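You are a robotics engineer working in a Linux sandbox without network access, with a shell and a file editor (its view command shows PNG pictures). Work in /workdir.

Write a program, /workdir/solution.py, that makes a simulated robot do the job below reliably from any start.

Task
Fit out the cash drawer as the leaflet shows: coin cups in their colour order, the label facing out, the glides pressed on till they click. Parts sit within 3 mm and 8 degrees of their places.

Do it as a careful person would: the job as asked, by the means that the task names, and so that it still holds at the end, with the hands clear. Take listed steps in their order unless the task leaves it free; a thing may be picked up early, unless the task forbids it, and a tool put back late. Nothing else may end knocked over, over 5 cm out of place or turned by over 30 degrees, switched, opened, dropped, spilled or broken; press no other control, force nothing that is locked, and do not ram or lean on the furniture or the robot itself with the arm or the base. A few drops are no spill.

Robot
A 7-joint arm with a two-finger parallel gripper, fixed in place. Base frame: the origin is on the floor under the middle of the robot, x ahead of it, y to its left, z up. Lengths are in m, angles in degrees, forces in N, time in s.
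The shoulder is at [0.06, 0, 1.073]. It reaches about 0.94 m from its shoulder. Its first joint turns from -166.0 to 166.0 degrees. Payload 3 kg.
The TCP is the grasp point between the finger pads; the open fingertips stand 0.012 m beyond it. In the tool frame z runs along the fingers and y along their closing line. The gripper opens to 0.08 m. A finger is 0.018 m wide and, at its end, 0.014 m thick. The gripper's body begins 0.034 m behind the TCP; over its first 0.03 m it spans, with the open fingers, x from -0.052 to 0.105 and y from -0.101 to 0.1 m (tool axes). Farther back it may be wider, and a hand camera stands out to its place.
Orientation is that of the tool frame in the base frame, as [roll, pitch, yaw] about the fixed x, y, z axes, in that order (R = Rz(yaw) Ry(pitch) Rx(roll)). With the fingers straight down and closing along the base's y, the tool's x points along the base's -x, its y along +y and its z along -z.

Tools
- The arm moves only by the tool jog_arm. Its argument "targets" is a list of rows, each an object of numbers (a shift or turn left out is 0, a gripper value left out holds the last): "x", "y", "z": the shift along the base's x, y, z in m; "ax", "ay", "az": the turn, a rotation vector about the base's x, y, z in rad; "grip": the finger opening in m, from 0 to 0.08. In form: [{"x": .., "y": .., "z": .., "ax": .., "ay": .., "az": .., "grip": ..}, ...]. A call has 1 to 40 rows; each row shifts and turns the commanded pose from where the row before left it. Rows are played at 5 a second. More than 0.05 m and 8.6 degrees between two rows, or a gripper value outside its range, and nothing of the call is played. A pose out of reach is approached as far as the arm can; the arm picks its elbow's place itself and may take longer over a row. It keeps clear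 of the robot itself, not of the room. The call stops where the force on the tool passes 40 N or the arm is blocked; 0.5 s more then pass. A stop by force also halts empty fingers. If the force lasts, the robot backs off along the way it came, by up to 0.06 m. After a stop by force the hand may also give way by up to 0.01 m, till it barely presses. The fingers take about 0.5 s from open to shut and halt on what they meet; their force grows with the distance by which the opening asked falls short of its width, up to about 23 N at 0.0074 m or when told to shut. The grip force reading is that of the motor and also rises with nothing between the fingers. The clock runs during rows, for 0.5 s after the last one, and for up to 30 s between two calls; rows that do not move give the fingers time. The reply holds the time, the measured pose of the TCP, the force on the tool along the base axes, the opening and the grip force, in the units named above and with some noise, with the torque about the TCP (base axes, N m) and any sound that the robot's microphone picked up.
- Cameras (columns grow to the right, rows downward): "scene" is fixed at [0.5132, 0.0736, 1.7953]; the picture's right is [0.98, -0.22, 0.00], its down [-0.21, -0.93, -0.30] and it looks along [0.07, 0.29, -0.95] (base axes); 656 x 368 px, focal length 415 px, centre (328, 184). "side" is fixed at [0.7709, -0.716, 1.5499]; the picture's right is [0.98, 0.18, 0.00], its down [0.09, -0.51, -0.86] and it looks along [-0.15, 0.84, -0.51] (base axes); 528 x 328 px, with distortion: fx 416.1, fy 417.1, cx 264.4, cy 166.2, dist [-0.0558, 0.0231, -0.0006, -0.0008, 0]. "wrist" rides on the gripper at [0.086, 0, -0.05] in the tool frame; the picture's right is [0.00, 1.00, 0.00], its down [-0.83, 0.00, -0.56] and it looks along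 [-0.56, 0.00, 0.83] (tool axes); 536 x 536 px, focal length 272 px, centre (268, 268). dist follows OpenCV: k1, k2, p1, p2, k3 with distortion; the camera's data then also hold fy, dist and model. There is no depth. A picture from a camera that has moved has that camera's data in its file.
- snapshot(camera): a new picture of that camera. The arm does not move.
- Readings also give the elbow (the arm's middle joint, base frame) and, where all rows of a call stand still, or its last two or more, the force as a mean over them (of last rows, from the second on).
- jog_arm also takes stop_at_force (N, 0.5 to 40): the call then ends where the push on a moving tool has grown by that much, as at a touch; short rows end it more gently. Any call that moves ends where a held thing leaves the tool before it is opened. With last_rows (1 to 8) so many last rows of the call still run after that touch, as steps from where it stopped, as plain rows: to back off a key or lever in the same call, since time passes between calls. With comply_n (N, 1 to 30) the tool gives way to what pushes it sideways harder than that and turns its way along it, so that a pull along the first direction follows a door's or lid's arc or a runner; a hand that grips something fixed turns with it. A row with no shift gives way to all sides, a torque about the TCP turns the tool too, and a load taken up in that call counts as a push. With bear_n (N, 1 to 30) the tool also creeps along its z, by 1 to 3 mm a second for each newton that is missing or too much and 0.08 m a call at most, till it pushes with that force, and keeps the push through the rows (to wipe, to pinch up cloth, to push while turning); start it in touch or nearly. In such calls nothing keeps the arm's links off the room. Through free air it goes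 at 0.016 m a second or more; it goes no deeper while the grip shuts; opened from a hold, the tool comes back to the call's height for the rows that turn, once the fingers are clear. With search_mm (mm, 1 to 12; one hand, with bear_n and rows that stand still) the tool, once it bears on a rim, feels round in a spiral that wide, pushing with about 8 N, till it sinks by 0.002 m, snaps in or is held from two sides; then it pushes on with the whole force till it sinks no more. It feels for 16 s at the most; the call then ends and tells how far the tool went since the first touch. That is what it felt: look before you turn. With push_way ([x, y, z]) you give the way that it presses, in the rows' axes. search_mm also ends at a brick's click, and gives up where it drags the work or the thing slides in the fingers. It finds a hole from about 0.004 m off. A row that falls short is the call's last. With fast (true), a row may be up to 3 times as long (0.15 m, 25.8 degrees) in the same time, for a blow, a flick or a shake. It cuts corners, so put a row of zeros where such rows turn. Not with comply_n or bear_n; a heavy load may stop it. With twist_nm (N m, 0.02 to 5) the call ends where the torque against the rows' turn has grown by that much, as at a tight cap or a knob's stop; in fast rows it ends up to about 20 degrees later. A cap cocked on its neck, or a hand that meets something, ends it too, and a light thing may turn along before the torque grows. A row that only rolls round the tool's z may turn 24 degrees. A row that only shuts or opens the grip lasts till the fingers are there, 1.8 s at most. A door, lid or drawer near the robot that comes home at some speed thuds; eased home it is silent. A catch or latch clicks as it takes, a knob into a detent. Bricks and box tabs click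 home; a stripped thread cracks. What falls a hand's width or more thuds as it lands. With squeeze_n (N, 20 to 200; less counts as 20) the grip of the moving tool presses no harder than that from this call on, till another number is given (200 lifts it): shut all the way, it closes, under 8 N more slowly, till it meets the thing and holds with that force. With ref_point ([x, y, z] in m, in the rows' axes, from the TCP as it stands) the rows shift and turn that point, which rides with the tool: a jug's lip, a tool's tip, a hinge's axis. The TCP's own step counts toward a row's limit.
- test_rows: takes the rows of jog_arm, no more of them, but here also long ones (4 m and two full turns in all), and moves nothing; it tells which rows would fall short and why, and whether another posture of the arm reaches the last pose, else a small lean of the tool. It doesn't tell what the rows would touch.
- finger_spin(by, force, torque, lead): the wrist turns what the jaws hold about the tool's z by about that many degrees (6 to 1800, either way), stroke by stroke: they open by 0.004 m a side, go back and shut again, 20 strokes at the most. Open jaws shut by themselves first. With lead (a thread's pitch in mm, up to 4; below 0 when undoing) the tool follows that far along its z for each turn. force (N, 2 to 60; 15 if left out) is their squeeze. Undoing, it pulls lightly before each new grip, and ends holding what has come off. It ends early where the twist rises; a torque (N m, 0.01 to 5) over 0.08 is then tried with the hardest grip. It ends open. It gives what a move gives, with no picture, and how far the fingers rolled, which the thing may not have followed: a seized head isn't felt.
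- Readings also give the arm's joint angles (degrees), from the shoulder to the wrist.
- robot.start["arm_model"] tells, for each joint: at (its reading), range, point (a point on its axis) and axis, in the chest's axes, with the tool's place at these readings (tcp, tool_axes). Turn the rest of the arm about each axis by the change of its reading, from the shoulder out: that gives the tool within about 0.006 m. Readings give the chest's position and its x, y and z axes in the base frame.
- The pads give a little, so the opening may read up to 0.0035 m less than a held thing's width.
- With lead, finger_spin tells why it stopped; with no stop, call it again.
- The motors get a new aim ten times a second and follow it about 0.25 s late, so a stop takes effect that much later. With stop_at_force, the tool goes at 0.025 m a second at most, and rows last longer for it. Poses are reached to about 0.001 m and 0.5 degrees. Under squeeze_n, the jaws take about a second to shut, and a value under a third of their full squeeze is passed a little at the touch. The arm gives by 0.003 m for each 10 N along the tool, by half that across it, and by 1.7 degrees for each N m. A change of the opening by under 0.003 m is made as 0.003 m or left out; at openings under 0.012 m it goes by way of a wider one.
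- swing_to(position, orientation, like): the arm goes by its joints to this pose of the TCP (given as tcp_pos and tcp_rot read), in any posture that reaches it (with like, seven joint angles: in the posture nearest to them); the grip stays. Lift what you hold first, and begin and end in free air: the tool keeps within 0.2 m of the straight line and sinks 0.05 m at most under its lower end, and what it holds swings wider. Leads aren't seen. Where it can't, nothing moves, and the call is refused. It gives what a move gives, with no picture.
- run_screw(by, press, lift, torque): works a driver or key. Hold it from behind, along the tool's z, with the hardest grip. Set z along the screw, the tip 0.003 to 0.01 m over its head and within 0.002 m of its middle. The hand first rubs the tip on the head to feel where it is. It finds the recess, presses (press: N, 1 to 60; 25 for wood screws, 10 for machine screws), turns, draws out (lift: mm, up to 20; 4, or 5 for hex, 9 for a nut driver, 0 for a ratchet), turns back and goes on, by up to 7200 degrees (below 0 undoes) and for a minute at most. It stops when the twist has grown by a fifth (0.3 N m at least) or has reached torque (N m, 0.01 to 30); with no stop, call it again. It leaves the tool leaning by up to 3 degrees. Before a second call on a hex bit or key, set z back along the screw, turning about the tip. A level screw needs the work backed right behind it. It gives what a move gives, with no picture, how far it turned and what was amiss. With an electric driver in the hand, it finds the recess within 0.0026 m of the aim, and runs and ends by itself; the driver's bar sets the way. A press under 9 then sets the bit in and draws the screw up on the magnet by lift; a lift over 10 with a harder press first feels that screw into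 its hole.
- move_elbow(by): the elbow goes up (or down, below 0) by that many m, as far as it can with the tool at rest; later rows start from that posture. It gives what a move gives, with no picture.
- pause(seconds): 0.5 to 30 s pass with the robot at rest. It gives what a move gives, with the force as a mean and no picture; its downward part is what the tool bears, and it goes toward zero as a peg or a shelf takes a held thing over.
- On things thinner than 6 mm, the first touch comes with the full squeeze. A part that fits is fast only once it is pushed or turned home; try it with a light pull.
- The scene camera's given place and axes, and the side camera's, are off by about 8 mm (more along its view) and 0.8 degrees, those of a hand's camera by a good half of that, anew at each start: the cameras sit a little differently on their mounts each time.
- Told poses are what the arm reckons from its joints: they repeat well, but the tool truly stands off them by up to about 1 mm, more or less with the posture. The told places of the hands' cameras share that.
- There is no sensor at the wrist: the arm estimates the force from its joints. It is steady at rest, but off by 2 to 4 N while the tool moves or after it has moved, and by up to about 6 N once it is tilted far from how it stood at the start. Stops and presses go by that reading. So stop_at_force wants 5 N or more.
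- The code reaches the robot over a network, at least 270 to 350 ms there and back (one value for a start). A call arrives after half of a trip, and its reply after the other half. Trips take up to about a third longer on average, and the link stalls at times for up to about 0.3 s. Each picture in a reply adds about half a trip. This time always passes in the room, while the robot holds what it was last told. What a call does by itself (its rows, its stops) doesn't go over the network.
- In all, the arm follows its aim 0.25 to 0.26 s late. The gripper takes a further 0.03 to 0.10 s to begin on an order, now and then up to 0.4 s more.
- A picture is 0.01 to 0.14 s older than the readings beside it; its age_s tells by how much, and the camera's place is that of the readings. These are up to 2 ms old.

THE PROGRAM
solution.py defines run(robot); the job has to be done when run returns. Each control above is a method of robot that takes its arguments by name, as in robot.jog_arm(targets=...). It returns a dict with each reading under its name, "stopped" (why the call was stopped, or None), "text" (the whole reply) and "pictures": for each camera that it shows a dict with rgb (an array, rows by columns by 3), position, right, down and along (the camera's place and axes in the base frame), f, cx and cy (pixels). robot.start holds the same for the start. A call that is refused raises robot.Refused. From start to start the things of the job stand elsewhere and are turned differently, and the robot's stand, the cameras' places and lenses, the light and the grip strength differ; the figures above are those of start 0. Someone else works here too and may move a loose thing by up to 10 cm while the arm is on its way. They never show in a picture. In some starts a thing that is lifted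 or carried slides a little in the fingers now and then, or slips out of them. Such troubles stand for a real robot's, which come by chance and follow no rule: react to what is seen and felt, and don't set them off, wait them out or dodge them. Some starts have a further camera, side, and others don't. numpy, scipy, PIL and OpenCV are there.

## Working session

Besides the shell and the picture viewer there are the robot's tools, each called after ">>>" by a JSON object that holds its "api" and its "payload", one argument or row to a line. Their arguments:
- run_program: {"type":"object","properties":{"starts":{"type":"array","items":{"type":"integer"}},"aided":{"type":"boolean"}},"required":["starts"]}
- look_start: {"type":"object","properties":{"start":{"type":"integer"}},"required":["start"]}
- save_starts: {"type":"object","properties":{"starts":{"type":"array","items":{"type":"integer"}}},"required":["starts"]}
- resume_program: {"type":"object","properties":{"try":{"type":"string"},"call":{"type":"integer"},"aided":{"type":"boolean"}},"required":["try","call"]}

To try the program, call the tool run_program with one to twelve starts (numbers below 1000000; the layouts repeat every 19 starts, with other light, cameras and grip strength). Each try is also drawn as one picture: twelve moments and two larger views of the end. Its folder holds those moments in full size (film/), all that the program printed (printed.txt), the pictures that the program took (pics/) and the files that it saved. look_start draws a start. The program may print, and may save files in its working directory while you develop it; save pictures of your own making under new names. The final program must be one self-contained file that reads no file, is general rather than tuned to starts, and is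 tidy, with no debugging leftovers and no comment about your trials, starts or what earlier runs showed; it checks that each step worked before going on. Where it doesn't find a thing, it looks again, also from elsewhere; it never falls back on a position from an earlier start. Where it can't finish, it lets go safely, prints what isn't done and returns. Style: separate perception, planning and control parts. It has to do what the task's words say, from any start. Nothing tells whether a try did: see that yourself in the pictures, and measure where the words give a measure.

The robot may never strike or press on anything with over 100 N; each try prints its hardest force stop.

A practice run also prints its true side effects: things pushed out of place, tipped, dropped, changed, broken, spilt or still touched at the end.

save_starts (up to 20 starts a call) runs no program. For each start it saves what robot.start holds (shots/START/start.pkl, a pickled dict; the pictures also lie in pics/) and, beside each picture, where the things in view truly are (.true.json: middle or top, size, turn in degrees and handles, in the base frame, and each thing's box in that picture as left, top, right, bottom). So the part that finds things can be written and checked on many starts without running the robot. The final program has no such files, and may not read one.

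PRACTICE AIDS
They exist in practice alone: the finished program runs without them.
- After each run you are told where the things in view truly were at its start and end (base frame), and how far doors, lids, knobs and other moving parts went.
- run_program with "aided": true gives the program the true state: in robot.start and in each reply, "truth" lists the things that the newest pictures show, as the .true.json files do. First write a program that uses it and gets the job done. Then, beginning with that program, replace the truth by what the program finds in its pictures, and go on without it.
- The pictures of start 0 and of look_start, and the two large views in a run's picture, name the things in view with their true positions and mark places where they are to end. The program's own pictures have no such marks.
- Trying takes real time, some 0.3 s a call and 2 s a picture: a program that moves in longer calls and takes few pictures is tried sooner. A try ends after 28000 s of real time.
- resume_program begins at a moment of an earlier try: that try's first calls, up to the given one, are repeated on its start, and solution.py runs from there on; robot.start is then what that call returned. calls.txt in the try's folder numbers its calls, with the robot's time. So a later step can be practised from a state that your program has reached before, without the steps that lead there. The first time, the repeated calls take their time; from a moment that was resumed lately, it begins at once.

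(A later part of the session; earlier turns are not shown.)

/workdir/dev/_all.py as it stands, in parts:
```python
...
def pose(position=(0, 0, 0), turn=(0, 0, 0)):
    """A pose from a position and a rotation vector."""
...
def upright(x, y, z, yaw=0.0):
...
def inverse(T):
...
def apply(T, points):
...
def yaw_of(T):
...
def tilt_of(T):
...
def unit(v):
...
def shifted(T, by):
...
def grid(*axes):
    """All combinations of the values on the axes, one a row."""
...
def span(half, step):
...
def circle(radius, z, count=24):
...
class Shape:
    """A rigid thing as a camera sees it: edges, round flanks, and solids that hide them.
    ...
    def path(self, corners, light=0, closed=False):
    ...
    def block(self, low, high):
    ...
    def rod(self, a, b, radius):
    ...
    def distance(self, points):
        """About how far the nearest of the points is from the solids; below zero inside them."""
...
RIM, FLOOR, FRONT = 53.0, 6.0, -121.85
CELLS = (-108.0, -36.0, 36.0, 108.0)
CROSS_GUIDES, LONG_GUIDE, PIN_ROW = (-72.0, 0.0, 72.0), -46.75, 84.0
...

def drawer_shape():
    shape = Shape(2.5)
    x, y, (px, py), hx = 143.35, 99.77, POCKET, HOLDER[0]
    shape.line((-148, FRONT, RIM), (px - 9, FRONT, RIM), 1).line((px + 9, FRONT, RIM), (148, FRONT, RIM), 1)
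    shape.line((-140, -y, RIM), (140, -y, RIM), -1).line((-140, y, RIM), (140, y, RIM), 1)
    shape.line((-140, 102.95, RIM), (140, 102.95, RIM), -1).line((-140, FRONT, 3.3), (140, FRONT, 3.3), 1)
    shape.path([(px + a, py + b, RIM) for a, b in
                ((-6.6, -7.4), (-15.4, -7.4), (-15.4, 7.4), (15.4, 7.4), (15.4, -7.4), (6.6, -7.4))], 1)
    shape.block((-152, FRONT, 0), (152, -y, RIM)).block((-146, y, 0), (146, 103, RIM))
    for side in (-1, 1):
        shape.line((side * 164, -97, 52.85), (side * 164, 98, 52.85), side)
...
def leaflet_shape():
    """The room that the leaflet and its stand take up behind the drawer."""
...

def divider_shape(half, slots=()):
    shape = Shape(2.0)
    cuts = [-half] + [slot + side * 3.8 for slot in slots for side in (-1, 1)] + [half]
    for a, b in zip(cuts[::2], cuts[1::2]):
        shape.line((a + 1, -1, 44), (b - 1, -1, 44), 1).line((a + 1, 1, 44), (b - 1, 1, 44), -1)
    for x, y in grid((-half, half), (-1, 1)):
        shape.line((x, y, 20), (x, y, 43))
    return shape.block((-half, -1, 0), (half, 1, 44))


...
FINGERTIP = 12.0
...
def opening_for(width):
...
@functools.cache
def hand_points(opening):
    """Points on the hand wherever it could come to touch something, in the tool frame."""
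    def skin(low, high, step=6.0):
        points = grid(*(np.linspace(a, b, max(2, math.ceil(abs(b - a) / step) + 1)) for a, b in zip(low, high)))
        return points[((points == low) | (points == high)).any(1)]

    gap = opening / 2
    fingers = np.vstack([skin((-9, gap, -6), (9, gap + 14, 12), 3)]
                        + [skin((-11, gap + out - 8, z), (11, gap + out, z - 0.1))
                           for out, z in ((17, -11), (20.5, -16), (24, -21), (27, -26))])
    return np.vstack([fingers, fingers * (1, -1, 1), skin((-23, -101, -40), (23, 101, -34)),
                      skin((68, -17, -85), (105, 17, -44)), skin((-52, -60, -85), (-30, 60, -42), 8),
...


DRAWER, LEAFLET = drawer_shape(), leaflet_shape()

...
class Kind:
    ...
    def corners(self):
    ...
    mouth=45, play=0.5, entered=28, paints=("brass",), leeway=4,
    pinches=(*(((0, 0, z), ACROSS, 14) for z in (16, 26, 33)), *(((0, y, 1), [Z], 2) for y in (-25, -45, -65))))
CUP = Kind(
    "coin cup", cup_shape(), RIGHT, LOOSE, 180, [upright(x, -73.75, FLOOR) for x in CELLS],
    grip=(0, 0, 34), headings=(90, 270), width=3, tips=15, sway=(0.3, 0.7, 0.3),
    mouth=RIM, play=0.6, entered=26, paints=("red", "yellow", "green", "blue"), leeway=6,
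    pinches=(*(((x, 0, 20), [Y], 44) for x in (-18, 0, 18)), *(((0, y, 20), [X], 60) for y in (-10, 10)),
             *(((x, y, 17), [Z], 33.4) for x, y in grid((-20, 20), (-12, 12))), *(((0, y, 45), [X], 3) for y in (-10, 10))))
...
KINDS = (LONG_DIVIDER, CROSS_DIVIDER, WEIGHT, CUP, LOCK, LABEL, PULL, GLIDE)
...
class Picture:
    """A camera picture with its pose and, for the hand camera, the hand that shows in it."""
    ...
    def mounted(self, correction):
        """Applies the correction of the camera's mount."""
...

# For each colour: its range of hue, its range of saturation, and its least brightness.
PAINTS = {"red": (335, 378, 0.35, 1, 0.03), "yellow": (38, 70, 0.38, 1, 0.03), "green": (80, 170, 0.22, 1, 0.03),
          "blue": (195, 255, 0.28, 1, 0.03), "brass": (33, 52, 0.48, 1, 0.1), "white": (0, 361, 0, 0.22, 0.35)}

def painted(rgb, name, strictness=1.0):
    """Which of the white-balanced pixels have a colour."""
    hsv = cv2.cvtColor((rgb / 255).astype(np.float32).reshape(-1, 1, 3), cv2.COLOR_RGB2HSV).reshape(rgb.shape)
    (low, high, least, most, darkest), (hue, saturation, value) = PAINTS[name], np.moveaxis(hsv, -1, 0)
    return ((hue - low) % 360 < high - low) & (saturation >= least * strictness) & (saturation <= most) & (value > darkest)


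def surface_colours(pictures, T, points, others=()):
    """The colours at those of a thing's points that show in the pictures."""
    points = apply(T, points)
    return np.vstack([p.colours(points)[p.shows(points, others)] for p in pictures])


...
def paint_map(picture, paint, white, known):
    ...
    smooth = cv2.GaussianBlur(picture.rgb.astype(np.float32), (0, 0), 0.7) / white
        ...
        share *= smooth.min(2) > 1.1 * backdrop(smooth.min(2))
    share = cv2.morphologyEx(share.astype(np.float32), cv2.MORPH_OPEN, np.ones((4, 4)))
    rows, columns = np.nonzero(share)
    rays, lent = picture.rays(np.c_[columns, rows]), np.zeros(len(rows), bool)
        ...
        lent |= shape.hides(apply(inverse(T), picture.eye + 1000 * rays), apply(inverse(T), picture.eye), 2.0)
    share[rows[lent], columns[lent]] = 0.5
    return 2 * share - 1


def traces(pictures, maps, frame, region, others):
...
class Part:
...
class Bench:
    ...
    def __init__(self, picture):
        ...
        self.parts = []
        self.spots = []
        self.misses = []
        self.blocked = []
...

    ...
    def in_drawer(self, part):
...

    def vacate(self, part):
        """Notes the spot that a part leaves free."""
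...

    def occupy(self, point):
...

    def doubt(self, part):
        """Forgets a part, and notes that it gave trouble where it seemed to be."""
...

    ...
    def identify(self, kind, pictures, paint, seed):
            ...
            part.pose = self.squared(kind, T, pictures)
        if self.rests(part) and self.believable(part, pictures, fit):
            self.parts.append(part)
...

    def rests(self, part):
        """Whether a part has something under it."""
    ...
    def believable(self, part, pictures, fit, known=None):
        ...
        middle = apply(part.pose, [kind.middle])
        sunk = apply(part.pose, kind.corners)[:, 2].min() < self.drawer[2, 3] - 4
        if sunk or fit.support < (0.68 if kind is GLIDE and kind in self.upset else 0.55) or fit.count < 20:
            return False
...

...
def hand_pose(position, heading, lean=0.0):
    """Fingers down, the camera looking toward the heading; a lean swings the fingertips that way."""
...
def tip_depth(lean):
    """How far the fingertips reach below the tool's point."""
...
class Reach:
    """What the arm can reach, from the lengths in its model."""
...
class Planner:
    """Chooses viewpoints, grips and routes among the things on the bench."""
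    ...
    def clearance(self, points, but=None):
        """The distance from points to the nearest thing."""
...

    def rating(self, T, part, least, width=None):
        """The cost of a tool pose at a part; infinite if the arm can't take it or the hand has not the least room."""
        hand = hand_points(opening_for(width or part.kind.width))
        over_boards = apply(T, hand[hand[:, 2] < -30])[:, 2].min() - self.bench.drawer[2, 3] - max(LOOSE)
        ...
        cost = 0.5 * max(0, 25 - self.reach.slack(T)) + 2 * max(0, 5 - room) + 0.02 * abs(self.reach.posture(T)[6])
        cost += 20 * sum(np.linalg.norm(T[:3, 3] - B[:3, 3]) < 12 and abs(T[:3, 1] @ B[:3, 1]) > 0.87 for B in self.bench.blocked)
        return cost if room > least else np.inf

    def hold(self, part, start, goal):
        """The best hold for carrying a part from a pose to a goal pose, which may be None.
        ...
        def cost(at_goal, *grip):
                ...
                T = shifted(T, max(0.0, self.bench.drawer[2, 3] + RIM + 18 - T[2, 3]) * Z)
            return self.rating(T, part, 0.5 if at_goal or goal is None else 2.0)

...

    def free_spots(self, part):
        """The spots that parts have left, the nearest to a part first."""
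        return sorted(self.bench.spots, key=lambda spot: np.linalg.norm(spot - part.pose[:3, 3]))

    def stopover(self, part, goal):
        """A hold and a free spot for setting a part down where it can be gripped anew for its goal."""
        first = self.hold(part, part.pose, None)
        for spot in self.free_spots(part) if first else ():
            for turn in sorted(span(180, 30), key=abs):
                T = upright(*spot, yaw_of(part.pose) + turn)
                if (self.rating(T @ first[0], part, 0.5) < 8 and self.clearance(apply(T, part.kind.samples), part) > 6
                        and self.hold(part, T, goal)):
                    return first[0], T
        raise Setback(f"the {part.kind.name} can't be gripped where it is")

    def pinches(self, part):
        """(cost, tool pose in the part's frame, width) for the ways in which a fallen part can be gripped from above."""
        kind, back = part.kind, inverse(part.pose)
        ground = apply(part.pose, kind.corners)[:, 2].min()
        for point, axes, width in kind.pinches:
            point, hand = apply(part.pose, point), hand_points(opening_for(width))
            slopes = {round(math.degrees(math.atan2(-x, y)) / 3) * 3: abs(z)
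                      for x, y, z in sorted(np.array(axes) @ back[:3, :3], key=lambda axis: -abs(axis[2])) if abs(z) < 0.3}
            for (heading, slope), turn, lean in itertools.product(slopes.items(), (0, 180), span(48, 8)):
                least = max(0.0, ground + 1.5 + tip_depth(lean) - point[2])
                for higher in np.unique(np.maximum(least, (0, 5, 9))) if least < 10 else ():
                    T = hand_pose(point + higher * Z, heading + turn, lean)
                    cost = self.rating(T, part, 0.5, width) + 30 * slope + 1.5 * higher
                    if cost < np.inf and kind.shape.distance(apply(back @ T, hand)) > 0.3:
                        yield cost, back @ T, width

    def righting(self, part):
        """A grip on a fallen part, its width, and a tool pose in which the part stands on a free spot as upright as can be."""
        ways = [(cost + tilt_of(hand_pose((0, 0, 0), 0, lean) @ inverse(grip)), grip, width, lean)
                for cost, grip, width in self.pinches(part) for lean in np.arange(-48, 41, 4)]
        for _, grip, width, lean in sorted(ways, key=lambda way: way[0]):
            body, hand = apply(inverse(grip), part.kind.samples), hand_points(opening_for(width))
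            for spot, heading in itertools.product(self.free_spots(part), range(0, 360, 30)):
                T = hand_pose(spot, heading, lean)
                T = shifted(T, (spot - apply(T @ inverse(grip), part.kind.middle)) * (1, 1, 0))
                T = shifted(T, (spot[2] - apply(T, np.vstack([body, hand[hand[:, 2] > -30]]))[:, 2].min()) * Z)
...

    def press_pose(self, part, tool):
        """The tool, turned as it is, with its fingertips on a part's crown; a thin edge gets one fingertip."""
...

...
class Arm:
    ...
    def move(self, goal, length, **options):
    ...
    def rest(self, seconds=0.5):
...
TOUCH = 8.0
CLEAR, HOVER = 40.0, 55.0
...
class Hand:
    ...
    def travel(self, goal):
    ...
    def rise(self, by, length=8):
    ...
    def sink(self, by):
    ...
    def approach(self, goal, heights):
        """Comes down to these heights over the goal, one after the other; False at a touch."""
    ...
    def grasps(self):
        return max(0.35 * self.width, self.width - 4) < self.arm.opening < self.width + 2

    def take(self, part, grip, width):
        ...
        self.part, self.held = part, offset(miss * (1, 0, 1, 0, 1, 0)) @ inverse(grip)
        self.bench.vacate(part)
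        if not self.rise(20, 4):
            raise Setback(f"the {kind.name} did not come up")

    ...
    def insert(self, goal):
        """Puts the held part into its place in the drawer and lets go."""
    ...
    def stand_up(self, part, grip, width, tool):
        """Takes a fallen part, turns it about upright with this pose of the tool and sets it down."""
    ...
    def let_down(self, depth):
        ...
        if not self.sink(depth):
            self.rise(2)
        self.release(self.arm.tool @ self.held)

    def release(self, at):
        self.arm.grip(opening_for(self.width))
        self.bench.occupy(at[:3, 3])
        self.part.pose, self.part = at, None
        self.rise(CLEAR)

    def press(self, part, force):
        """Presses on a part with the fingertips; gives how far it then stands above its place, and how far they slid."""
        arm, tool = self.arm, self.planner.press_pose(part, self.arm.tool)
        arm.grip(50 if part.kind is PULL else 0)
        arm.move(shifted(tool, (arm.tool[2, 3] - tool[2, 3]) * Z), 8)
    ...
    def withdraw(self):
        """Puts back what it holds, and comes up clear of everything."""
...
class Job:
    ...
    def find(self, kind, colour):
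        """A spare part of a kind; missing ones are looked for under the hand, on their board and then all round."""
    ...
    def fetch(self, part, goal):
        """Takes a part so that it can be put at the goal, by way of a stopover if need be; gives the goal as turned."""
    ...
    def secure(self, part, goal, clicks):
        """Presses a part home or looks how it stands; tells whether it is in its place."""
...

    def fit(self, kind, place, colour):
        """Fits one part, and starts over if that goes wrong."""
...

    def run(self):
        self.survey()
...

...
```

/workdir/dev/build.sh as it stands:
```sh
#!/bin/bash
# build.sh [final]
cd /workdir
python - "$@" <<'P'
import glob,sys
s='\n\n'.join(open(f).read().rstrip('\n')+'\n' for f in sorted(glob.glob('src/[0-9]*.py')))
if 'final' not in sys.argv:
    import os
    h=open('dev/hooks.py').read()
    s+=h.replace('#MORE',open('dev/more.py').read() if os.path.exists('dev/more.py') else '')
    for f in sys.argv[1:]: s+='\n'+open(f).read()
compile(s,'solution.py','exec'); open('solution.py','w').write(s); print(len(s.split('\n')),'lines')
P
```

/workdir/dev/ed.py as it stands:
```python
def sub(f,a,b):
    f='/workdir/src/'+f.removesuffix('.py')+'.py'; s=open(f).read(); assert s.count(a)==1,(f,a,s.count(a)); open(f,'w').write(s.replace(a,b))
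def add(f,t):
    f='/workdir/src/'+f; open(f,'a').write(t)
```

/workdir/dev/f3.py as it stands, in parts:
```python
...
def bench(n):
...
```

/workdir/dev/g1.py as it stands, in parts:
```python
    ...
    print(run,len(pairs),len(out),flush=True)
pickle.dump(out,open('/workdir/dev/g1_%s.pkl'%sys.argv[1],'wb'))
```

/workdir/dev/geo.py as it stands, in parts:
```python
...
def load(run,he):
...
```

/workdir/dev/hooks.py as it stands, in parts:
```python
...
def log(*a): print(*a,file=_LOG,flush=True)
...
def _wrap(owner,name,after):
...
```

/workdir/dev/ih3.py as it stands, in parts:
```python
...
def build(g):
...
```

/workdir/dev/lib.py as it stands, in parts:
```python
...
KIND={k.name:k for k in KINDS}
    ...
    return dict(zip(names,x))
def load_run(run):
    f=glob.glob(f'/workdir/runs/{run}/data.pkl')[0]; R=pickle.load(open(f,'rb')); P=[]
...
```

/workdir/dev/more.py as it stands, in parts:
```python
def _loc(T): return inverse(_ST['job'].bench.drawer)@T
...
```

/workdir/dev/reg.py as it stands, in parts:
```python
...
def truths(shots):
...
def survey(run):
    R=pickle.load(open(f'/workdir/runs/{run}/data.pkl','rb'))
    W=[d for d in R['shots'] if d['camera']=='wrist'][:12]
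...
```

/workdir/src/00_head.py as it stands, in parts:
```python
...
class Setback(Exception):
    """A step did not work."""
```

```bash
cd /workdir && cat > /tmp/e5.py <<'E'
import sys,re; sys.path.insert(0,'/workdir/dev')
from ed import *
def between(f,a,b,new):
    f='/workdir/src/'+f+'.py'; s=open(f).read(); i=s.index(a); j=s.index(b,i); open(f,'w').write(s[:i]+new+s[j:])
add('00_head.py','''

class NoRoom(Setback):
    """The hand has no room to grip a part where it is."""
''')
sub('20_shapes','''

def drawer_shape():''','''BOARDS = [((-395, -210, 0), (-195, 105, 18)), ((195, -205, 0), (400, 90, 12))]


def drawer_shape():''')
sub('20_shapes','''def divider_shape(half''','''def ground_shape():
    """What a fallen part may lie on or against: the boards and the rack round the drawer, its floor and its pins."""
    shape = Shape().block(*BOARDS[0]).block(*BOARDS[1]).block((-149, -213, 0), (149, -177, 18))
    for cell in CELLS:
        shape.rod((cell, PIN_ROW, 0), (cell, PIN_ROW, 45), 3)
    return shape.block((-146, -100, 0), (146, 100, FLOOR))


def divider_shape(half''')
sub('20_shapes','DRAWER, LEAFLET = drawer_shape(), leaflet_shape()','DRAWER, LEAFLET, GROUND = drawer_shape(), leaflet_shape(), ground_shape()')
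sub('25_kinds','''*(((0, y, 1), [Z], 2) for y in (-25, -45, -65))))''','''*(((0, y, 1), [Z], 2) for y in (-25, -45, -65)),
             ((0, -20, 1), [X], 24.5), ((0, -45, 1), [X], 27)))''')
sub('50_bench','''        self.spots = []
''','')
between('50_bench','    def vacate(','    def doubt(','')
sub('50_bench','''        if self.rests(part) and self.believable''','''        if fit.support > 0.75 and fit.count > 75 and self.rests(part) and self.believable''')
sub('50_bench','''        sunk = apply(part.pose, kind.corners)[:, 2].min() < self.drawer[2, 3] - 4
        if sunk or fit''','''        if fit''')
sub('47_fallen','''    share = cv2.morphologyEx(share.astype(np.float32), cv2.MORPH_OPEN, np.ones((4, 4)))
''','''    share = cv2.morphologyEx(share.astype(np.float32), cv2.MORPH_OPEN, np.ones((4, 4)))
''')
sub('47_fallen','''    share[rows[lent], columns[lent]] = 0.5
''','''    share[rows[lent], columns[lent]] = 0.5
    if paint == "brass":
        share[(share < 0.5) & painted(smooth, "black")] = 0.5
''')
sub('45_colours','''PAINTS = {"red": (335, 378, 0.35, 1, 0.03), "yellow": (38, 70, 0.38, 1, 0.03), "green": (80, 170, 0.22, 1, 0.03),
          "blue": (195, 255, 0.28, 1, 0.03), "brass": (33, 52, 0.48, 1, 0.1), "white": (0, 361, 0, 0.22, 0.35)}''',
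'''PAINTS = {"red": (335, 378, 0.35, 1, 0.03, 2), "yellow": (38, 70, 0.38, 1, 0.03, 2), "green": (80, 170, 0.22, 1, 0.03, 2),
          "blue": (195, 255, 0.28, 1, 0.03, 2), "brass": (33, 52, 0.48, 1, 0.1, 2), "white": (0, 361, 0, 0.22, 0.35, 2),
          "black": (0, 361, 0, 0.3, 0, 0.25)}''')
sub('45_colours','''# For each colour: its range of hue, its range of saturation, and its least brightness.''','''# For each colour: its ranges of hue, saturation and brightness.''')
between('45_colours','    (low, high, least, most, darkest)','\n\ndef surface','''    low, high = np.reshape(PAINTS[name], (3, 2)).T
    hsv[..., 0] = low[0] + (hsv[..., 0] - low[0]) % 360
    return ((hsv >= low * (1, strictness, 1)) & (hsv <= high)).all(-1)
''')
sub('60_planning','''    def rating(self, T, part, least, width=None):''','''    def rating(self, T, part, opening, least):''')
sub('60_planning','''hand_points(opening_for(width or part.kind.width))''','''hand_points(opening)''')
sub('60_planning','''        cost += 20 * sum(np.linalg.norm(T[:3, 3] - B[:3, 3]) < 12 and abs(T[:3, 1] @ B[:3, 1]) > 0.87 for B in self.bench.blocked)
''','''        cost += 50 * sum(np.linalg.norm(T[:3, 3] - B[:3, 3]) < 12 and abs(T[:3, 1] @ B[:3, 1]) > 0.87 for B in self.bench.blocked)
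''')
sub('60_planning','''self.rating(T, part, 0.5 if at_goal''','''self.rating(T, part, opening_for(kind.width), 0.5 if at_goal''')
between('60_planning','    def free_spots(','    def press_pose(','''    def free_spots(self, part):
        """Spots well within the boards' edges with nothing else near, the nearest to a part first."""
        spots = [grid(np.linspace(low[0] + 55, high[0] - 55, 3), np.linspace(low[1] + 55, high[1] - 55, 6), high[2:])
                 for low, high in BOARDS]
        spots = [spot for spot in apply(self.bench.drawer, np.vstack(spots)) if self.clearance(spot[None] + Z, part) > 24]
        return sorted(spots, key=lambda spot: np.linalg.norm(spot - part.pose[:3, 3]))

    def stopover(self, part, goal):
        """A hold and a free spot for setting a part down where it can be gripped anew for its goal."""
        kind, first = part.kind, self.hold(part, part.pose, None)
        for spot in self.free_spots(part)[:12] if first and kind.is_loose else ():
            for turn in sorted(span(180, 30), key=abs):
                T = upright(*spot, yaw_of(part.pose) + turn)
                if (self.rating(T @ first[0], part, opening_for(kind.width), 0.5) < 8
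                        and self.clearance(apply(T, kind.samples), part) > 6 and self.hold(part, T, goal)):
                    return first[0], T
        raise NoRoom(f"the {kind.name} can't be gripped where it is")

    def off_ground(self, points):
        return GROUND.distance(apply(inverse(self.bench.drawer), points))

    def pinches(self, part):
        """(cost, tool pose in the part's frame, width) for the ways in which a fallen part can be gripped from above."""
        kind, back = part.kind, inverse(part.pose)
        ground = apply(part.pose, kind.corners)[:, 2].min()
        for point, axes, width in kind.pinches:
            point, hand = apply(part.pose, point), hand_points(opening_for(width))
            slopes = {round(math.degrees(math.atan2(-x, y)) / 3) * 3: abs(z)
                      for x, y, z in sorted(np.array(axes) @ back[:3, :3], key=lambda axis: -abs(axis[2])) if abs(z) < 0.3}
            for (heading, slope), turn, lean in itertools.product(slopes.items(), (0, 180), span(48, 8)):
                least = max(0.0, ground + 1.5 + tip_depth(lean) - point[2])
                for higher, aside in itertools.product({max(least, up) for up in (0, 5, 9) if least < 10}, (0, -4, 4)):
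                    T = hand_pose(point + higher * Z, heading + turn, lean) @ pose(aside * X)
                    if self.off_ground(apply(T, hand)) > 1 and kind.shape.distance(apply(back @ T, hand)) > 0.3:
                        cost = self.rating(T, part, opening_for(width), 0.5)
                        yield cost + 30 * slope + 1.5 * (higher + abs(aside)), back @ T, width

    def righting(self, part):
        """A grip on a fallen part, its width, and a tool pose in which the part stands on a free spot as upright as can be."""
        ways = [(cost + tilt_of(hand_pose((0, 0, 0), 0, lean) @ inverse(grip)), grip, width, lean)
                for cost, grip, width in self.pinches(part) if cost < np.inf for lean in np.arange(-48, 33, 4)]
        spots = self.free_spots(part)
        for _, grip, width, lean in sorted(ways, key=lambda way: way[0]):
            body, hand = apply(inverse(grip), part.kind.samples), hand_points(opening_for(width))
            for spot, heading in itertools.product(spots, range(0, 360, 30)):
                T = hand_pose(spot, heading, lean)
                T = shifted(T, (spot - apply(T @ inverse(grip), part.kind.middle)) * (1, 1, 0))
                T = shifted(T, (spot[2] - apply(T, np.vstack([body, hand[hand[:, 2] > -30]]))[:, 2].min()) * Z)
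                if self.rating(T, part, opening_for(width), 4.0) < 8 and self.clearance(apply(T, body), part) > 12:
                    return grip, width, T
        raise NoRoom(f"the fallen {part.kind.name} can't be gripped where it lies")

    def tug(self, part):
        """A pose of the shut fingers on top of a hemmed-in part, and the shift that draws it most into the open."""
        body = apply(part.pose, part.kind.shape.corners[0])
        middle, top = body.mean(0), body[:, 2].max()

        def room(point):
            return min(self.clearance(point[None], part), self.off_ground(point + circle(0.1, 0, 1)) + 8, 35)

        ways = [way for way in np.vstack([circle(length, 0, 16) for length in (10, 20, 35)]) @ self.bench.drawer[:3, :3].T
                if all(room(middle + share * way) > room(middle) - 1 for share in (0.25, 0.5, 0.75))]
        for way in sorted(ways, key=lambda way: 0.05 * np.linalg.norm(way) - room(middle + way)):
            for ahead, heading in itertools.product((0, 5), range(0, 360, 15)):
                T = hand_pose((*middle[:2], top + FINGERTIP) + ahead * unit(way), heading)
                if all(self.rating(shifted(T, share * way), part, 0, 0.5) < np.inf for share in (0, 0.5, 1)):
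                    return T, way
        raise Setback(f"the {part.kind.name} is hemmed in")

''')
sub('75_hand','''< self.width + 2''','''< 1.06 * self.width + 2''')
sub('75_hand','''        self.bench.vacate(part)
''','''        if part.home is None or not self.bench.in_drawer(part):
            part.home = part.pose
''')
sub('75_hand','''        self.bench.occupy(at[:3, 3])
''','')
sub('75_hand','''            self.rise(2)
        self.release(self.arm.tool @ self.held)
''','''            self.rise(2)
        self.arm.grip(self.arm.opening + 4)
        self.arm.rest(1.0)
        self.release(self.arm.tool @ self.held)

    def drag(self, tool, way):
        """Sets the shut fingers on a part with this pose of the tool, and draws it along the way."""
        self.travel(shifted(tool, HOVER * Z))
        self.arm.grip(0)
        if self.approach(tool, (26, 10)) and not self.sink(18):
            self.arm.move(shifted(self.arm.tool, way), 2, bear_n=TOUCH)
        self.rise(CLEAR)
''')
between('80_job','    def fit(self','    def run(self','''    def attempt(self, part, place):
        """Brings a part a step on: out of a tight spot, onto its foot, or into its place."""
        try:
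            if part.fallen:
                self.hand.stand_up(part, *self.planner.righting(part))
            else:
                goal = self.fetch(part, self.bench.drawer @ place)
                clicks = self.arm.clicks
                self.hand.insert(goal)
                part.fitted = bool(self.secure(part, goal, clicks))
                return
        except NoRoom:
            self.hand.drag(*self.planner.tug(part))
        self.bench.doubt(part)

    def fit(self, kind, place, colour):
        """Fits one part, and starts over if that goes wrong."""
        trouble = f"the {kind.name} does not sit in its place"
        for _ in range(12):
            part = self.find(kind, colour)
            try:
                self.attempt(part, place)
            except Setback as setback:
                trouble = str(setback)
                self.hand.withdraw()
                self.bench.doubt(part)
            if part.fitted:
                return
        raise Setback(trouble)

''')
E
python /tmp/e5.py && cat >> dev/more.py <<'E'
_wrap(Planner,'tug',lambda r,s,p:log('  TUG',p.kind.name,_loc(r[0])[:3,3].round(),(r[1]@s.bench.drawer[:3,:3]).round()))
E
cat > dev/q10.py <<'E'
from reg import *
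import time
def restore(run,i):
    R,P=load_run(run); b,_,_=survey(run); d=R['shots'][i]
    b.parts=[Part(KIND[n],T,None,fitted=f) for n,T,f in d['parts']]
    L=truths(R['shots'][max(0,i-40):i+3])
    for p in b.parts:
        if p.kind is CUP: p.colour=min([t for t in L if 'cup' in t['name']],key=lambda t:np.linalg.norm(1000*np.array(t['centre'])-p.pose[:3,3]))['name'].split()[0]
        elif p.kind.paints: p.colour=p.kind.paints[0]
    b.upset=set(KINDS)
    return R,P,b,Planner(Reach(R['start']),b)
def plan(pl,p):
    D=inverse(pl.bench.drawer); t0=time.time(); s=''
    try:
        if p.fallen:
            g,w,T=pl.righting(p); s=f'w {w} at {g[:3,3].round()} pick {180-tilt_of(p.pose@g):.0f} place {180-tilt_of(T):.0f} left {tilt_of(T@inverse(g)):.0f} at {apply(D,T[:3,3]).round()}'
        else: s='hold' if pl.hold(p,p.pose,None) else 1/0
    except (NoRoom,ZeroDivisionError):
        try: T,w=pl.tug(p); s=f'TUG {apply(D,T[:3,3]).round()} {(w@D[:3,:3].T).round()}'
        except Setback: s='HEMMED'
    return f'{p.kind.name} {apply(D@p.pose,p.kind.middle).round()} tilt {tilt_of(p.pose):.0f}: {s} {time.time()-t0:.1f}s'
if __name__=='__main__':
  for a in sys.argv[1:]:
    run,i=a.split(':'); i=int(i); R,P,b,pl=restore(run,i); n,T=R['shots'][i]['overlay'][0]
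    p=Part(KIND[n],T); b.parts.append(p); print(a,plan(pl,p),flush=True)
E
cd dev; python q10.py 025_start7:32 025_start7:317 025_start7:359 025_start7:435 025_start7:420 025_start7:412 025_start1:147 025_start1:141
```

```text
bash: 12853 Killed                     python q10.py 025_start7:32 025_start7:317 025_start7:359 025_start7:435 025_start7:420 025_start7:412 025_start1:147 025_start1:141
```

```bash
cd /workdir/dev && python - <<'E'
s=open('lib.py').read()
i=s.index('def load_run')
s=s[:i]+'''@functools.lru_cache(1)
def load_data(run): return pickle.load(open(f'/workdir/runs/{run}/data.pkl','rb'))
class _Lazy:
    def __init__(s,R): s.R=R
    def __len__(s): return len(s.R['shots'])
    def __getitem__(s,i):
        if isinstance(i,slice): return [s[j] for j in range(len(s))[i]]
        d=s.R['shots'][i]; p=Picture(d,d['tool'],d['opening']).mounted(s.R['mount']) if d['camera']=='wrist' else Picture(d)
        p.d=d; return p
def load_run(run):
    R=load_data(run); return R,_Lazy(R)
'''
open('lib.py','w').write(s)
s=open('reg.py').read().replace("R=pickle.load(open(f'/workdir/runs/{run}/data.pkl','rb'))","R=load_data(run)"); open('reg.py','w').write(s)
s=open('reg2.py').read().replace("R=pickle.load(open(f'/workdir/runs/{run}/data.pkl','rb'))","R=load_data(run)"); open('reg2.py','w').write(s)
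E
python q10.py 025_start7:32 025_start7:317 025_start7:359 025_start7:435 025_start7:420 025_start7:412 025_start1:147 025_start1:141; du -sh ../runs; df -h /workdir | tail -1
```

```text
025_start7:32 note weight [-131.   72.   25.] tilt 0: TUG [-127.   68.   54.] [ 25. -25.   0.] 3.6s
025_start7:317 lock [ 109. -229.   15.] tilt 115: w 30 at [-0.  3. 21.] pick 16 place 48 left 51 at [ 248. -152.   33.] 0.9s
025_start7:359 lock [-164.  -62.   12.] tilt 101: HEMMED 3.9s
025_start7:435 glide [-186.  -66.    7.] tilt 102: HEMMED 2.2s
025_start7:420 glide [-349.  -36.   26.] tilt 180: w 16 at [ 0. -0. -3.] pick 48 place 28 left 104 at [-346.  -38.   33.] 3.7s
025_start7:412 glide [-372.  -37.   27.] tilt 85: w 16 at [-7.  2.  7.] pick 24 place 48 left 13 at [-342.  -25.   33.] 0.8s
025_start1:147 coin cup [220. 100.  32.] tilt 107: w 60 at [ 0. 10. 20.] pick 16 place 32 left 91 at [249.  38.  48.] 2.5s
025_start1:141 coin cup [184.  43.  27.] tilt 12: w 44 at [19. -0. 25.] pick 16 place 4 left 3 at [263.  49.  38.] 3.3s
4.0G	../runs
/dev/vda        252G  5.5G   76G   7% /
```

```bash
cd /workdir && dev/build.sh dev/x_inject.py && cat > dev/inj.sh <<'E'
#!/bin/bash
# inj.sh RUN [from-pattern] : short story of the recoveries that took long
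for r in "$@"; do echo == $r; grep -E "DROPPED|RESULT|LYING|RIGHTING|TUG|SETBACK in (sight|take|righting|lower|tug|fetch)|left the tool|passed its limit|Traceback" /workdir/runs/$r/log.txt | grep -v injected | sed 's/  */ /g; s/note weight/W/; s/coin cup/C/; s/SETBACK in//; s/est-true.*\]/true/; s/\. / /g; s/\.\]/]/g' | cut -c1-95 | awk -v lim=${LIM:-110} '{b=b"\n"$0} /RESULT/{if ($NF>lim || /LOST/) {n=split(b,a,"\n"); for(i=2;i<=n;i++) if(i<=ENVIRON["N"]+1||i==n) print a[i]} else if (/True/) ok=ok" "$3":"$NF; b=""} END{print "quick:"ok; if(b!="") print b}'; done
E
chmod +x dev/inj.sh
```

```text
2050 lines
```

>>> {"api": "run_program", "payload": {
  "starts": [2,3,8,13],
  "aided": true
}}

```text
start 2: the program ran to its end; ended at 4321 s after 1818 calls; force stops 0; side effects: none; picture: runs/026_start2/film.png
truly, at the start (base frame, m): long divider middle [0.342, 0.585, 0.767], turned 45.0 degrees; cross divider middle [0.425, 0.499, 0.767], turned 45.0 degrees; cross divider middle [0.397, 0.527, 0.767], turned 45.0 degrees; cross divider middle [0.368, 0.555, 0.767], turned 45.0 degrees; yellow coin cup middle [0.766, 0.207, 0.775], turned -45.0 degrees; note weight middle [0.707, 0.015, 0.77], turned 67.0 degrees; red coin cup middle [0.664, 0.106, 0.775], turned -39.0 degrees; note weight middle [0.78, 0.085, 0.77], turned -147.0 degrees; green coin cup middle [0.82, 0.268, 0.775], turned 147.0 degrees; note weight middle [0.818, 0.126, 0.77], turned 43.0 degrees; blue coin cup middle [0.716, 0.153, 0.775], turned -45.0 degrees; note weight middle [0.89, 0.191, 0.77], turned -83.0 degrees; drawer lock middle [0.552, 0.17, 0.767], turned -45.0 degrees; drawer pull middle [0.472, 0.245, 0.759], turned -45.0 degrees; cash label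 middle [0.398, 0.327, 0.764], turned -45.0 degrees; drawer glide middle [0.285, 0.588, 0.764], turned -155.0 degrees
truly, at the end (base frame, m): long divider middle [0.581, 0.355, 0.768], turned -45.0 degrees; cross divider middle [0.563, 0.439, 0.768], turned 45.0 degrees; cross divider middle [0.614, 0.388, 0.768], turned 45.0 degrees; cross divider middle [0.665, 0.337, 0.768], turned 45.0 degrees; yellow coin cup middle [0.485, 0.412, 0.769], turned -45.0 degrees; note weight middle [0.676, 0.399, 0.764], turned -46.0 degrees; red coin cup middle [0.537, 0.361, 0.769], turned -45.0 degrees; note weight middle [0.574, 0.5, 0.764], turned -45.0 degrees; green coin cup middle [0.586, 0.309, 0.769], turned 135.0 degrees; note weight middle [0.726, 0.347, 0.764], turned -45.0 degrees; blue coin cup middle [0.639, 0.259, 0.769], turned -45.0 degrees; note weight middle [0.625, 0.449, 0.764], turned -45.0 degrees; drawer lock middle [0.597, 0.243, 0.785], turned -45.0 degrees; drawer pull middle [0.514, 0.287, 0.772], turned -45.0 degrees; cash label middle [0.461, 0.365, 0.778], turned -45.0 degrees; drawer glide middle [0.528, 0.543, 0.746], turned -108.0 degrees
LOST glide the glide is hemmed in
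LOST glide no glide was found
The drawer is fitted out.

start 3: the program ran to its end; ended at 6921 s after 3528 calls; force stops 0; side effects: none; picture: runs/026_start3/film.png
truly, at the start (base frame, m): long divider middle [0.271, 0.585, 0.767], turned 45.0 degrees; cross divider middle [0.354, 0.499, 0.767], turned 45.0 degrees; cross divider middle [0.326, 0.527, 0.767], turned 45.0 degrees; cross divider middle [0.298, 0.555, 0.767], turned 45.0 degrees; yellow coin cup middle [0.697, 0.204, 0.775], turned -45.0 degrees; note weight middle [0.657, 0.055, 0.77], turned 42.0 degrees; red coin cup middle [0.58, 0.119, 0.775], turned 54.0 degrees; note weight middle [0.705, 0.083, 0.77], turned 49.0 degrees; green coin cup middle [0.748, 0.252, 0.775], turned -46.0 degrees; note weight middle [0.772, 0.139, 0.77], turned 41.0 degrees; blue coin cup middle [0.645, 0.162, 0.775], turned -54.0 degrees; note weight middle [0.802, 0.177, 0.77], turned 42.0 degrees; drawer lock middle [0.481, 0.17, 0.767], turned -45.0 degrees; drawer pull middle [0.401, 0.245, 0.759], turned -45.0 degrees; cash label middle [0.327, 0.327, 0.764], turned -45.0 degrees; drawer glide middle [0.172, 0.541, 0.764], turned -29.0 degrees
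truly, at the end (base frame, m): long divider middle [0.51, 0.353, 0.768], turned -45.0 degrees; cross divider middle [0.543, 0.386, 0.768], turned 45.0 degrees; cross divider middle [0.396, 0.494, 0.753], turned 45.0 degrees; cross divider middle [0.492, 0.438, 0.768], turned 45.0 degrees; yellow coin cup middle [0.415, 0.412, 0.769], turned -45.0 degrees; note weight middle [0.583, 0.331, 0.776], turned -108.0 degrees; red coin cup middle [0.466, 0.36, 0.769], turned 135.0 degrees; note weight middle [0.503, 0.5, 0.764], turned -45.0 degrees; green coin cup middle [0.516, 0.309, 0.769], turned -45.0 degrees; note weight middle [0.554, 0.449, 0.764], turned -46.0 degrees; blue coin cup middle [0.567, 0.258, 0.769], turned -45.0 degrees; note weight middle [0.601, 0.401, 0.764], turned -55.0 degrees; drawer lock middle [0.481, 0.232, 0.75], turned 106.0 degrees; drawer pull middle [0.442, 0.286, 0.772], turned -45.0 degrees; cash label middle [0.391, 0.365, 0.778], turned -45.0 degrees; drawer glide middle [0.172, 0.541, 0.764], turned -29.0 degrees
LOST cross divider no cross divider was found
LOST note weight no note weight was found
LOST lock the lock does not go in
LOST glide the fingers missed the glide
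LOST glide the fingers missed the glide
LOST glide the fingers missed the glide
LOST glide the fingers missed the glide
The drawer is fitted out.

start 8: the program ran to its end; ended at 4064 s after 1741 calls; force stops 0; side effects: none; picture: runs/026_start8/film.png
truly, at the start (base frame, m): long divider middle [0.235, 0.62, 0.767], turned 45.0 degrees; cross divider middle [0.319, 0.534, 0.767], turned 45.0 degrees; cross divider middle [0.291, 0.562, 0.767], turned 45.0 degrees; cross divider middle [0.262, 0.59, 0.767], turned 45.0 degrees; yellow coin cup middle [0.664, 0.25, 0.775], turned -40.0 degrees; note weight middle [0.629, 0.074, 0.77], turned 23.0 degrees; red coin cup middle [0.558, 0.136, 0.775], turned -45.0 degrees; note weight middle [0.674, 0.121, 0.77], turned 40.0 degrees; green coin cup middle [0.713, 0.291, 0.775], turned -45.0 degrees; note weight middle [0.709, 0.158, 0.77], turned 42.0 degrees; blue coin cup middle [0.611, 0.197, 0.775], turned -61.0 degrees; note weight middle [0.757, 0.226, 0.77], turned 152.0 degrees; drawer lock middle [0.446, 0.205, 0.767], turned -45.0 degrees; drawer pull middle [0.366, 0.28, 0.759], turned -45.0 degrees; cash label middle [0.292, 0.363, 0.764], turned -45.0 degrees; drawer glide middle [0.153, 0.605, 0.764], turned 21.0 degrees
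truly, at the end (base frame, m): long divider middle [0.474, 0.389, 0.768], turned -45.0 degrees; cross divider middle [0.455, 0.473, 0.768], turned 45.0 degrees; cross divider middle [0.507, 0.422, 0.768], turned 45.0 degrees; cross divider middle [0.558, 0.372, 0.768], turned 45.0 degrees; yellow coin cup middle [0.378, 0.446, 0.769], turned -45.0 degrees; note weight middle [0.465, 0.535, 0.764], turned -45.0 degrees; red coin cup middle [0.429, 0.395, 0.769], turned -45.0 degrees; note weight middle [0.517, 0.485, 0.764], turned -46.0 degrees; green coin cup middle [0.48, 0.345, 0.769], turned -45.0 degrees; note weight middle [0.566, 0.436, 0.764], turned -48.0 degrees; blue coin cup middle [0.532, 0.294, 0.769], turned -45.0 degrees; note weight middle [0.617, 0.386, 0.764], turned -52.0 degrees; drawer lock middle [0.491, 0.279, 0.785], turned -45.0 degrees; drawer pull middle [0.407, 0.321, 0.772], turned -45.0 degrees; cash label middle [0.354, 0.399, 0.778], turned -45.0 degrees; drawer glide middle [0.452, 0.588, 0.799], turned -9.0 degrees
The drawer is fitted out.

start 13: the program ran to its end; ended at 24432 s after 9981 calls; force stops 1, the hardest at 41 N; side effects: cd glide0 on the floor; cd pull is still touched; picture: runs/026_start13/film.png
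truly, at the start (base frame, m): long divider middle [0.2, 0.655, 0.767], turned 45.0 degrees; cross divider middle [0.284, 0.569, 0.767], turned 45.0 degrees; cross divider middle [0.255, 0.598, 0.767], turned 45.0 degrees; cross divider middle [0.227, 0.626, 0.767], turned 45.0 degrees; yellow coin cup middle [0.616, 0.282, 0.775], turned -91.0 degrees; note weight middle [0.564, 0.118, 0.77], turned -9.0 degrees; red coin cup middle [0.518, 0.182, 0.775], turned 50.0 degrees; note weight middle [0.64, 0.149, 0.77], turned 40.0 degrees; green coin cup middle [0.677, 0.327, 0.775], turned -45.0 degrees; note weight middle [0.694, 0.222, 0.77], turned 38.0 degrees; blue coin cup middle [0.574, 0.223, 0.775], turned -45.0 degrees; note weight middle [0.757, 0.232, 0.77], turned -135.0 degrees; drawer lock middle [0.41, 0.241, 0.767], turned -45.0 degrees; drawer pull middle [0.331, 0.316, 0.759], turned -45.0 degrees; cash label middle [0.257, 0.398, 0.764], turned -45.0 degrees; drawer glide middle [0.16, 0.491, 0.764], turned 32.0 degrees
truly, at the end (base frame, m): long divider middle [0.422, 0.422, 0.768], turned 137.0 degrees; cross divider middle [0.4, 0.505, 0.768], turned 47.0 degrees; cross divider middle [0.453, 0.456, 0.768], turned 47.0 degrees; cross divider middle [0.506, 0.407, 0.768], turned 47.0 degrees; yellow coin cup middle [0.662, 0.223, 0.775], turned -87.0 degrees; note weight middle [0.409, 0.567, 0.764], turned -43.0 degrees; red coin cup middle [0.521, 0.198, 0.775], turned 37.0 degrees; note weight middle [0.462, 0.519, 0.764], turned -43.0 degrees; green coin cup middle [0.653, 0.343, 0.775], turned -51.0 degrees; note weight middle [0.491, 0.469, 0.757], turned 108.0 degrees; blue coin cup middle [0.272, 0.614, 0.781], turned -29.0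 degrees; note weight middle [0.572, 0.413, 0.764], turned -59.0 degrees; drawer lock middle [0.434, 0.276, 0.755], turned -163.0 degrees; drawer pull middle [0.063, 0.177, 0.076], turned 63.0 degrees; cash label middle [0.286, 0.419, 0.755], turned -35.0 degrees; drawer glide middle [-0.219, -0.154, 0.008], turned -150.0 degrees
LOST note weight the arm was stopped on its way
LOST note weight the fingers met something over the note weight
LOST coin cup the arm was stopped on its way
LOST coin cup the coin cup does not go in
LOST coin cup the coin cup does not go in
LOST coin cup the arm was stopped on its way
LOST lock injected
LOST label the label does not go in
LOST pull the pull is not where it was
LOST glide no glide was found
LOST glide no glide was found
LOST glide no glide was found
LOST glide no glide was found
The drawer is fitted out.
```

```bash
cd /workdir
N=14 dev/inj.sh 026_start13 | head -60; grep -n "drawer_in" runs/026_start13/log.txt | head -20 | cut -c1-90
```

```text
== 026_start13
 DROPPED W [ 54 78 120] row 16 of 18
 LYING W pics 57 [23 67 14] tilt 110 0.67 191 true tilt 97
 LYING W pics 60 [203 -53 12] tilt 91 0.49 115 true tilt 0
 LYING W pics 63 [214 3 12] tilt 74 0.55 91 true tilt 0
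 LYING W pics 66 [228 1 18] tilt 135 0.49 65 true tilt 0
 LYING W pics 72 [240 -7 11] tilt 99 0.42 79 true tilt 0
 LYING W pics 75 [204 -41 4] tilt 123 0.53 97 true tilt 0
 LYING W pics 78 [238 -14 38] tilt 123 0.55 76 true tilt 0
  lower the W does not go in
 LYING W pics 89 [244 -7 13] tilt 88 0.59 68 true tilt 0
 LYING W pics 92 [395 42 32] tilt 0 0.95 440 true tilt 0
 LYING W pics 98 [205 -48 14] tilt 121 0.53 109 true tilt 0
 LYING W pics 101 [242 -12 10] tilt 76 0.43 52 true tilt 0
 LYING W pics 104 [242 -10 41] tilt 118 0.5 99 true tilt 0
RESULT LOST W True the arm was stopped on its way 1404
 LYING W pics 341 [203 -55 12] tilt 90 0.54 131 true tilt 0
 LYING W pics 344 [22 62 16] tilt 90 0.61 209 true tilt 97
 LYING W pics 347 [209 -1 9] tilt 113 0.57 59 true tilt 0
 LYING W pics 350 [129 82 26] tilt 0 0.88 370 true tilt 0
  fetch the W can't be gripped where it is
 TUG W [126 79 55] [-25 -25 0]
 LYING W pics 356 [203 -54 13] tilt 106 0.53 111 true tilt 0
 LYING W pics 359 [21 62 15] tilt 97 0.64 187 true tilt 97
 LYING W pics 362 [212 1 13] tilt 89 0.58 91 true tilt 0
 LYING W pics 365 [126 72 53] tilt 42 0.42 167 true tilt 0
 LYING W pics 371 [203 -56 12] tilt 93 0.52 122 true tilt 0
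 LYING W pics 374 [244 -11 15] tilt 96 0.38 70 true tilt 0
 LYING W pics 377 [236 -6 41] tilt 20 0.39 97 true tilt 0
 LYING W pics 383 [21 62 14] tilt 97 0.56 164 true tilt 97
RESULT LOST W True the fingers met something over the note weight 960
[2668] jog_arm 18 [215.2 -24.55 122.08] F [-0.2, 1.6, 0.4] op 0.0 stopped in row 4: the held th
 DROPPED C [-29 -62 123] row 16 of 21
 LYING C pics 631 [222 -20 29] tilt 0 0.99 629 true tilt 0
  lower the C does not go in
 LYING C pics 642 [221 -20 29] tilt 0 0.99 629 true tilt 0
  lower the C does not go in
 LYING C pics 653 [221 -20 29] tilt 0 0.99 630 true tilt 0
  lower the C does not go in
 LYING C pics 664 [221 -19 29] tilt 0 1.0 633 true tilt 0
  lower the C does not go in
 LYING C pics 675 [221 -19 29] tilt 0 0.99 632 true tilt 0
  lower the C does not go in
 LYING C pics 686 [221 -18 29] tilt 0 0.98 627 true tilt 0
  lower the C does not go in
RESULT LOST C True the arm was stopped on its way 1086
 DROPPED C [ 208 -157 122] row 4 of 18
 LYING C pics 744 [ 216 -153 29] tilt 0 0.98 623 true tilt 0
  lower the C does not go in
 LYING C pics 755 [ 217 -153 29] tilt 0 0.97 618 true tilt 0
  lower the C does not go in
 LYING C pics 766 [ 217 -153 29] tilt 0 0.95 610 true tilt 0
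  lower the C does not go in
 LYING C pics 777 [ 216 -152 29] tilt 0 0.97 621 true tilt 0
  lower the C does not go in
 LYING C pics 788 [ 217 -152 29] tilt 0 0.97 618 true tilt 0
  lower the C does not go in
 LYING C pics 799 [ 218 -151 28] tilt 0 0.96 612 true tilt 0
  lower the C does not go in
 LYING C pics 810 [ 218 -150 29] tilt 0 0.92 590 true tilt 0
63:  drawer_in [ 0.21  0.02 -0.08] [-0.06  0.   -0.03] 0.98 524
93:  drawer_in [ 0.16 -0.14  0.16] [ 0.05 -0.04  0.02] 0.88 518
121:  drawer_in [ 0.03 -0.11 -0.1 ] [0.11 0.02 0.05] 0.91 520
149:  drawer_in [ 0.47 -0.12  0.04] [0.04 0.02 0.01] 0.83 454
217:  drawer_in [-0.  0.  0.] [0. 0. 0.] 0.0 0
240:  drawer_in [ 0.07  0.2  -0.16] [ 0.02 -0.04 -0.02] 0.96 251
253:  drawer_in [-0.09  0.41 -0.23] [ 0.02 -0.04 -0.02] 0.97 260
315:  drawer_in [-0.08  0.15 -0.06] [-0.03 -0.01  0.02] 0.95 241
325:  drawer_in [-0.04 -0.04 -0.15] [-0.02 -0.    0.01] 0.97 225
423:  drawer_in [-0.34  0.37 -0.2 ] [ 0.01 -0.01  0.02] 0.92 216
431:  drawer_in [-0.6   0.22 -0.44] [0.01 0.01 0.02] 0.84 210
456:  drawer_in [-0.33  0.04 -0.35] [ 0.    0.02 -0.02] 0.9 214
502:  drawer_in [-0.  0.  0.] [0. 0. 0.] 0.0 0
654:  drawer_in [ 0.24 -0.49 -0.52] [-0.01  0.06 -0.09] 0.91 212
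664:  drawer_in [ 0.39 -0.38 -0.29] [-0.01  0.06 -0.1 ] 0.81 209
691:  drawer_in [ 0.71 -0.96 -0.45] [-0.03  0.09 -0.15] 0.8 203
738:  drawer_in [-0.  0.  0.] [0. 0. 0.] 0.0 0
813:  drawer_in [0. 0. 0.] [0. 0. 0.] 0.19 45
820:  drawer_in [0. 0. 0.] [0. 0. 0.] 0.22 57
844:  drawer_in [0. 0. 0.] [0. 0. 0.] 0.21 55
```

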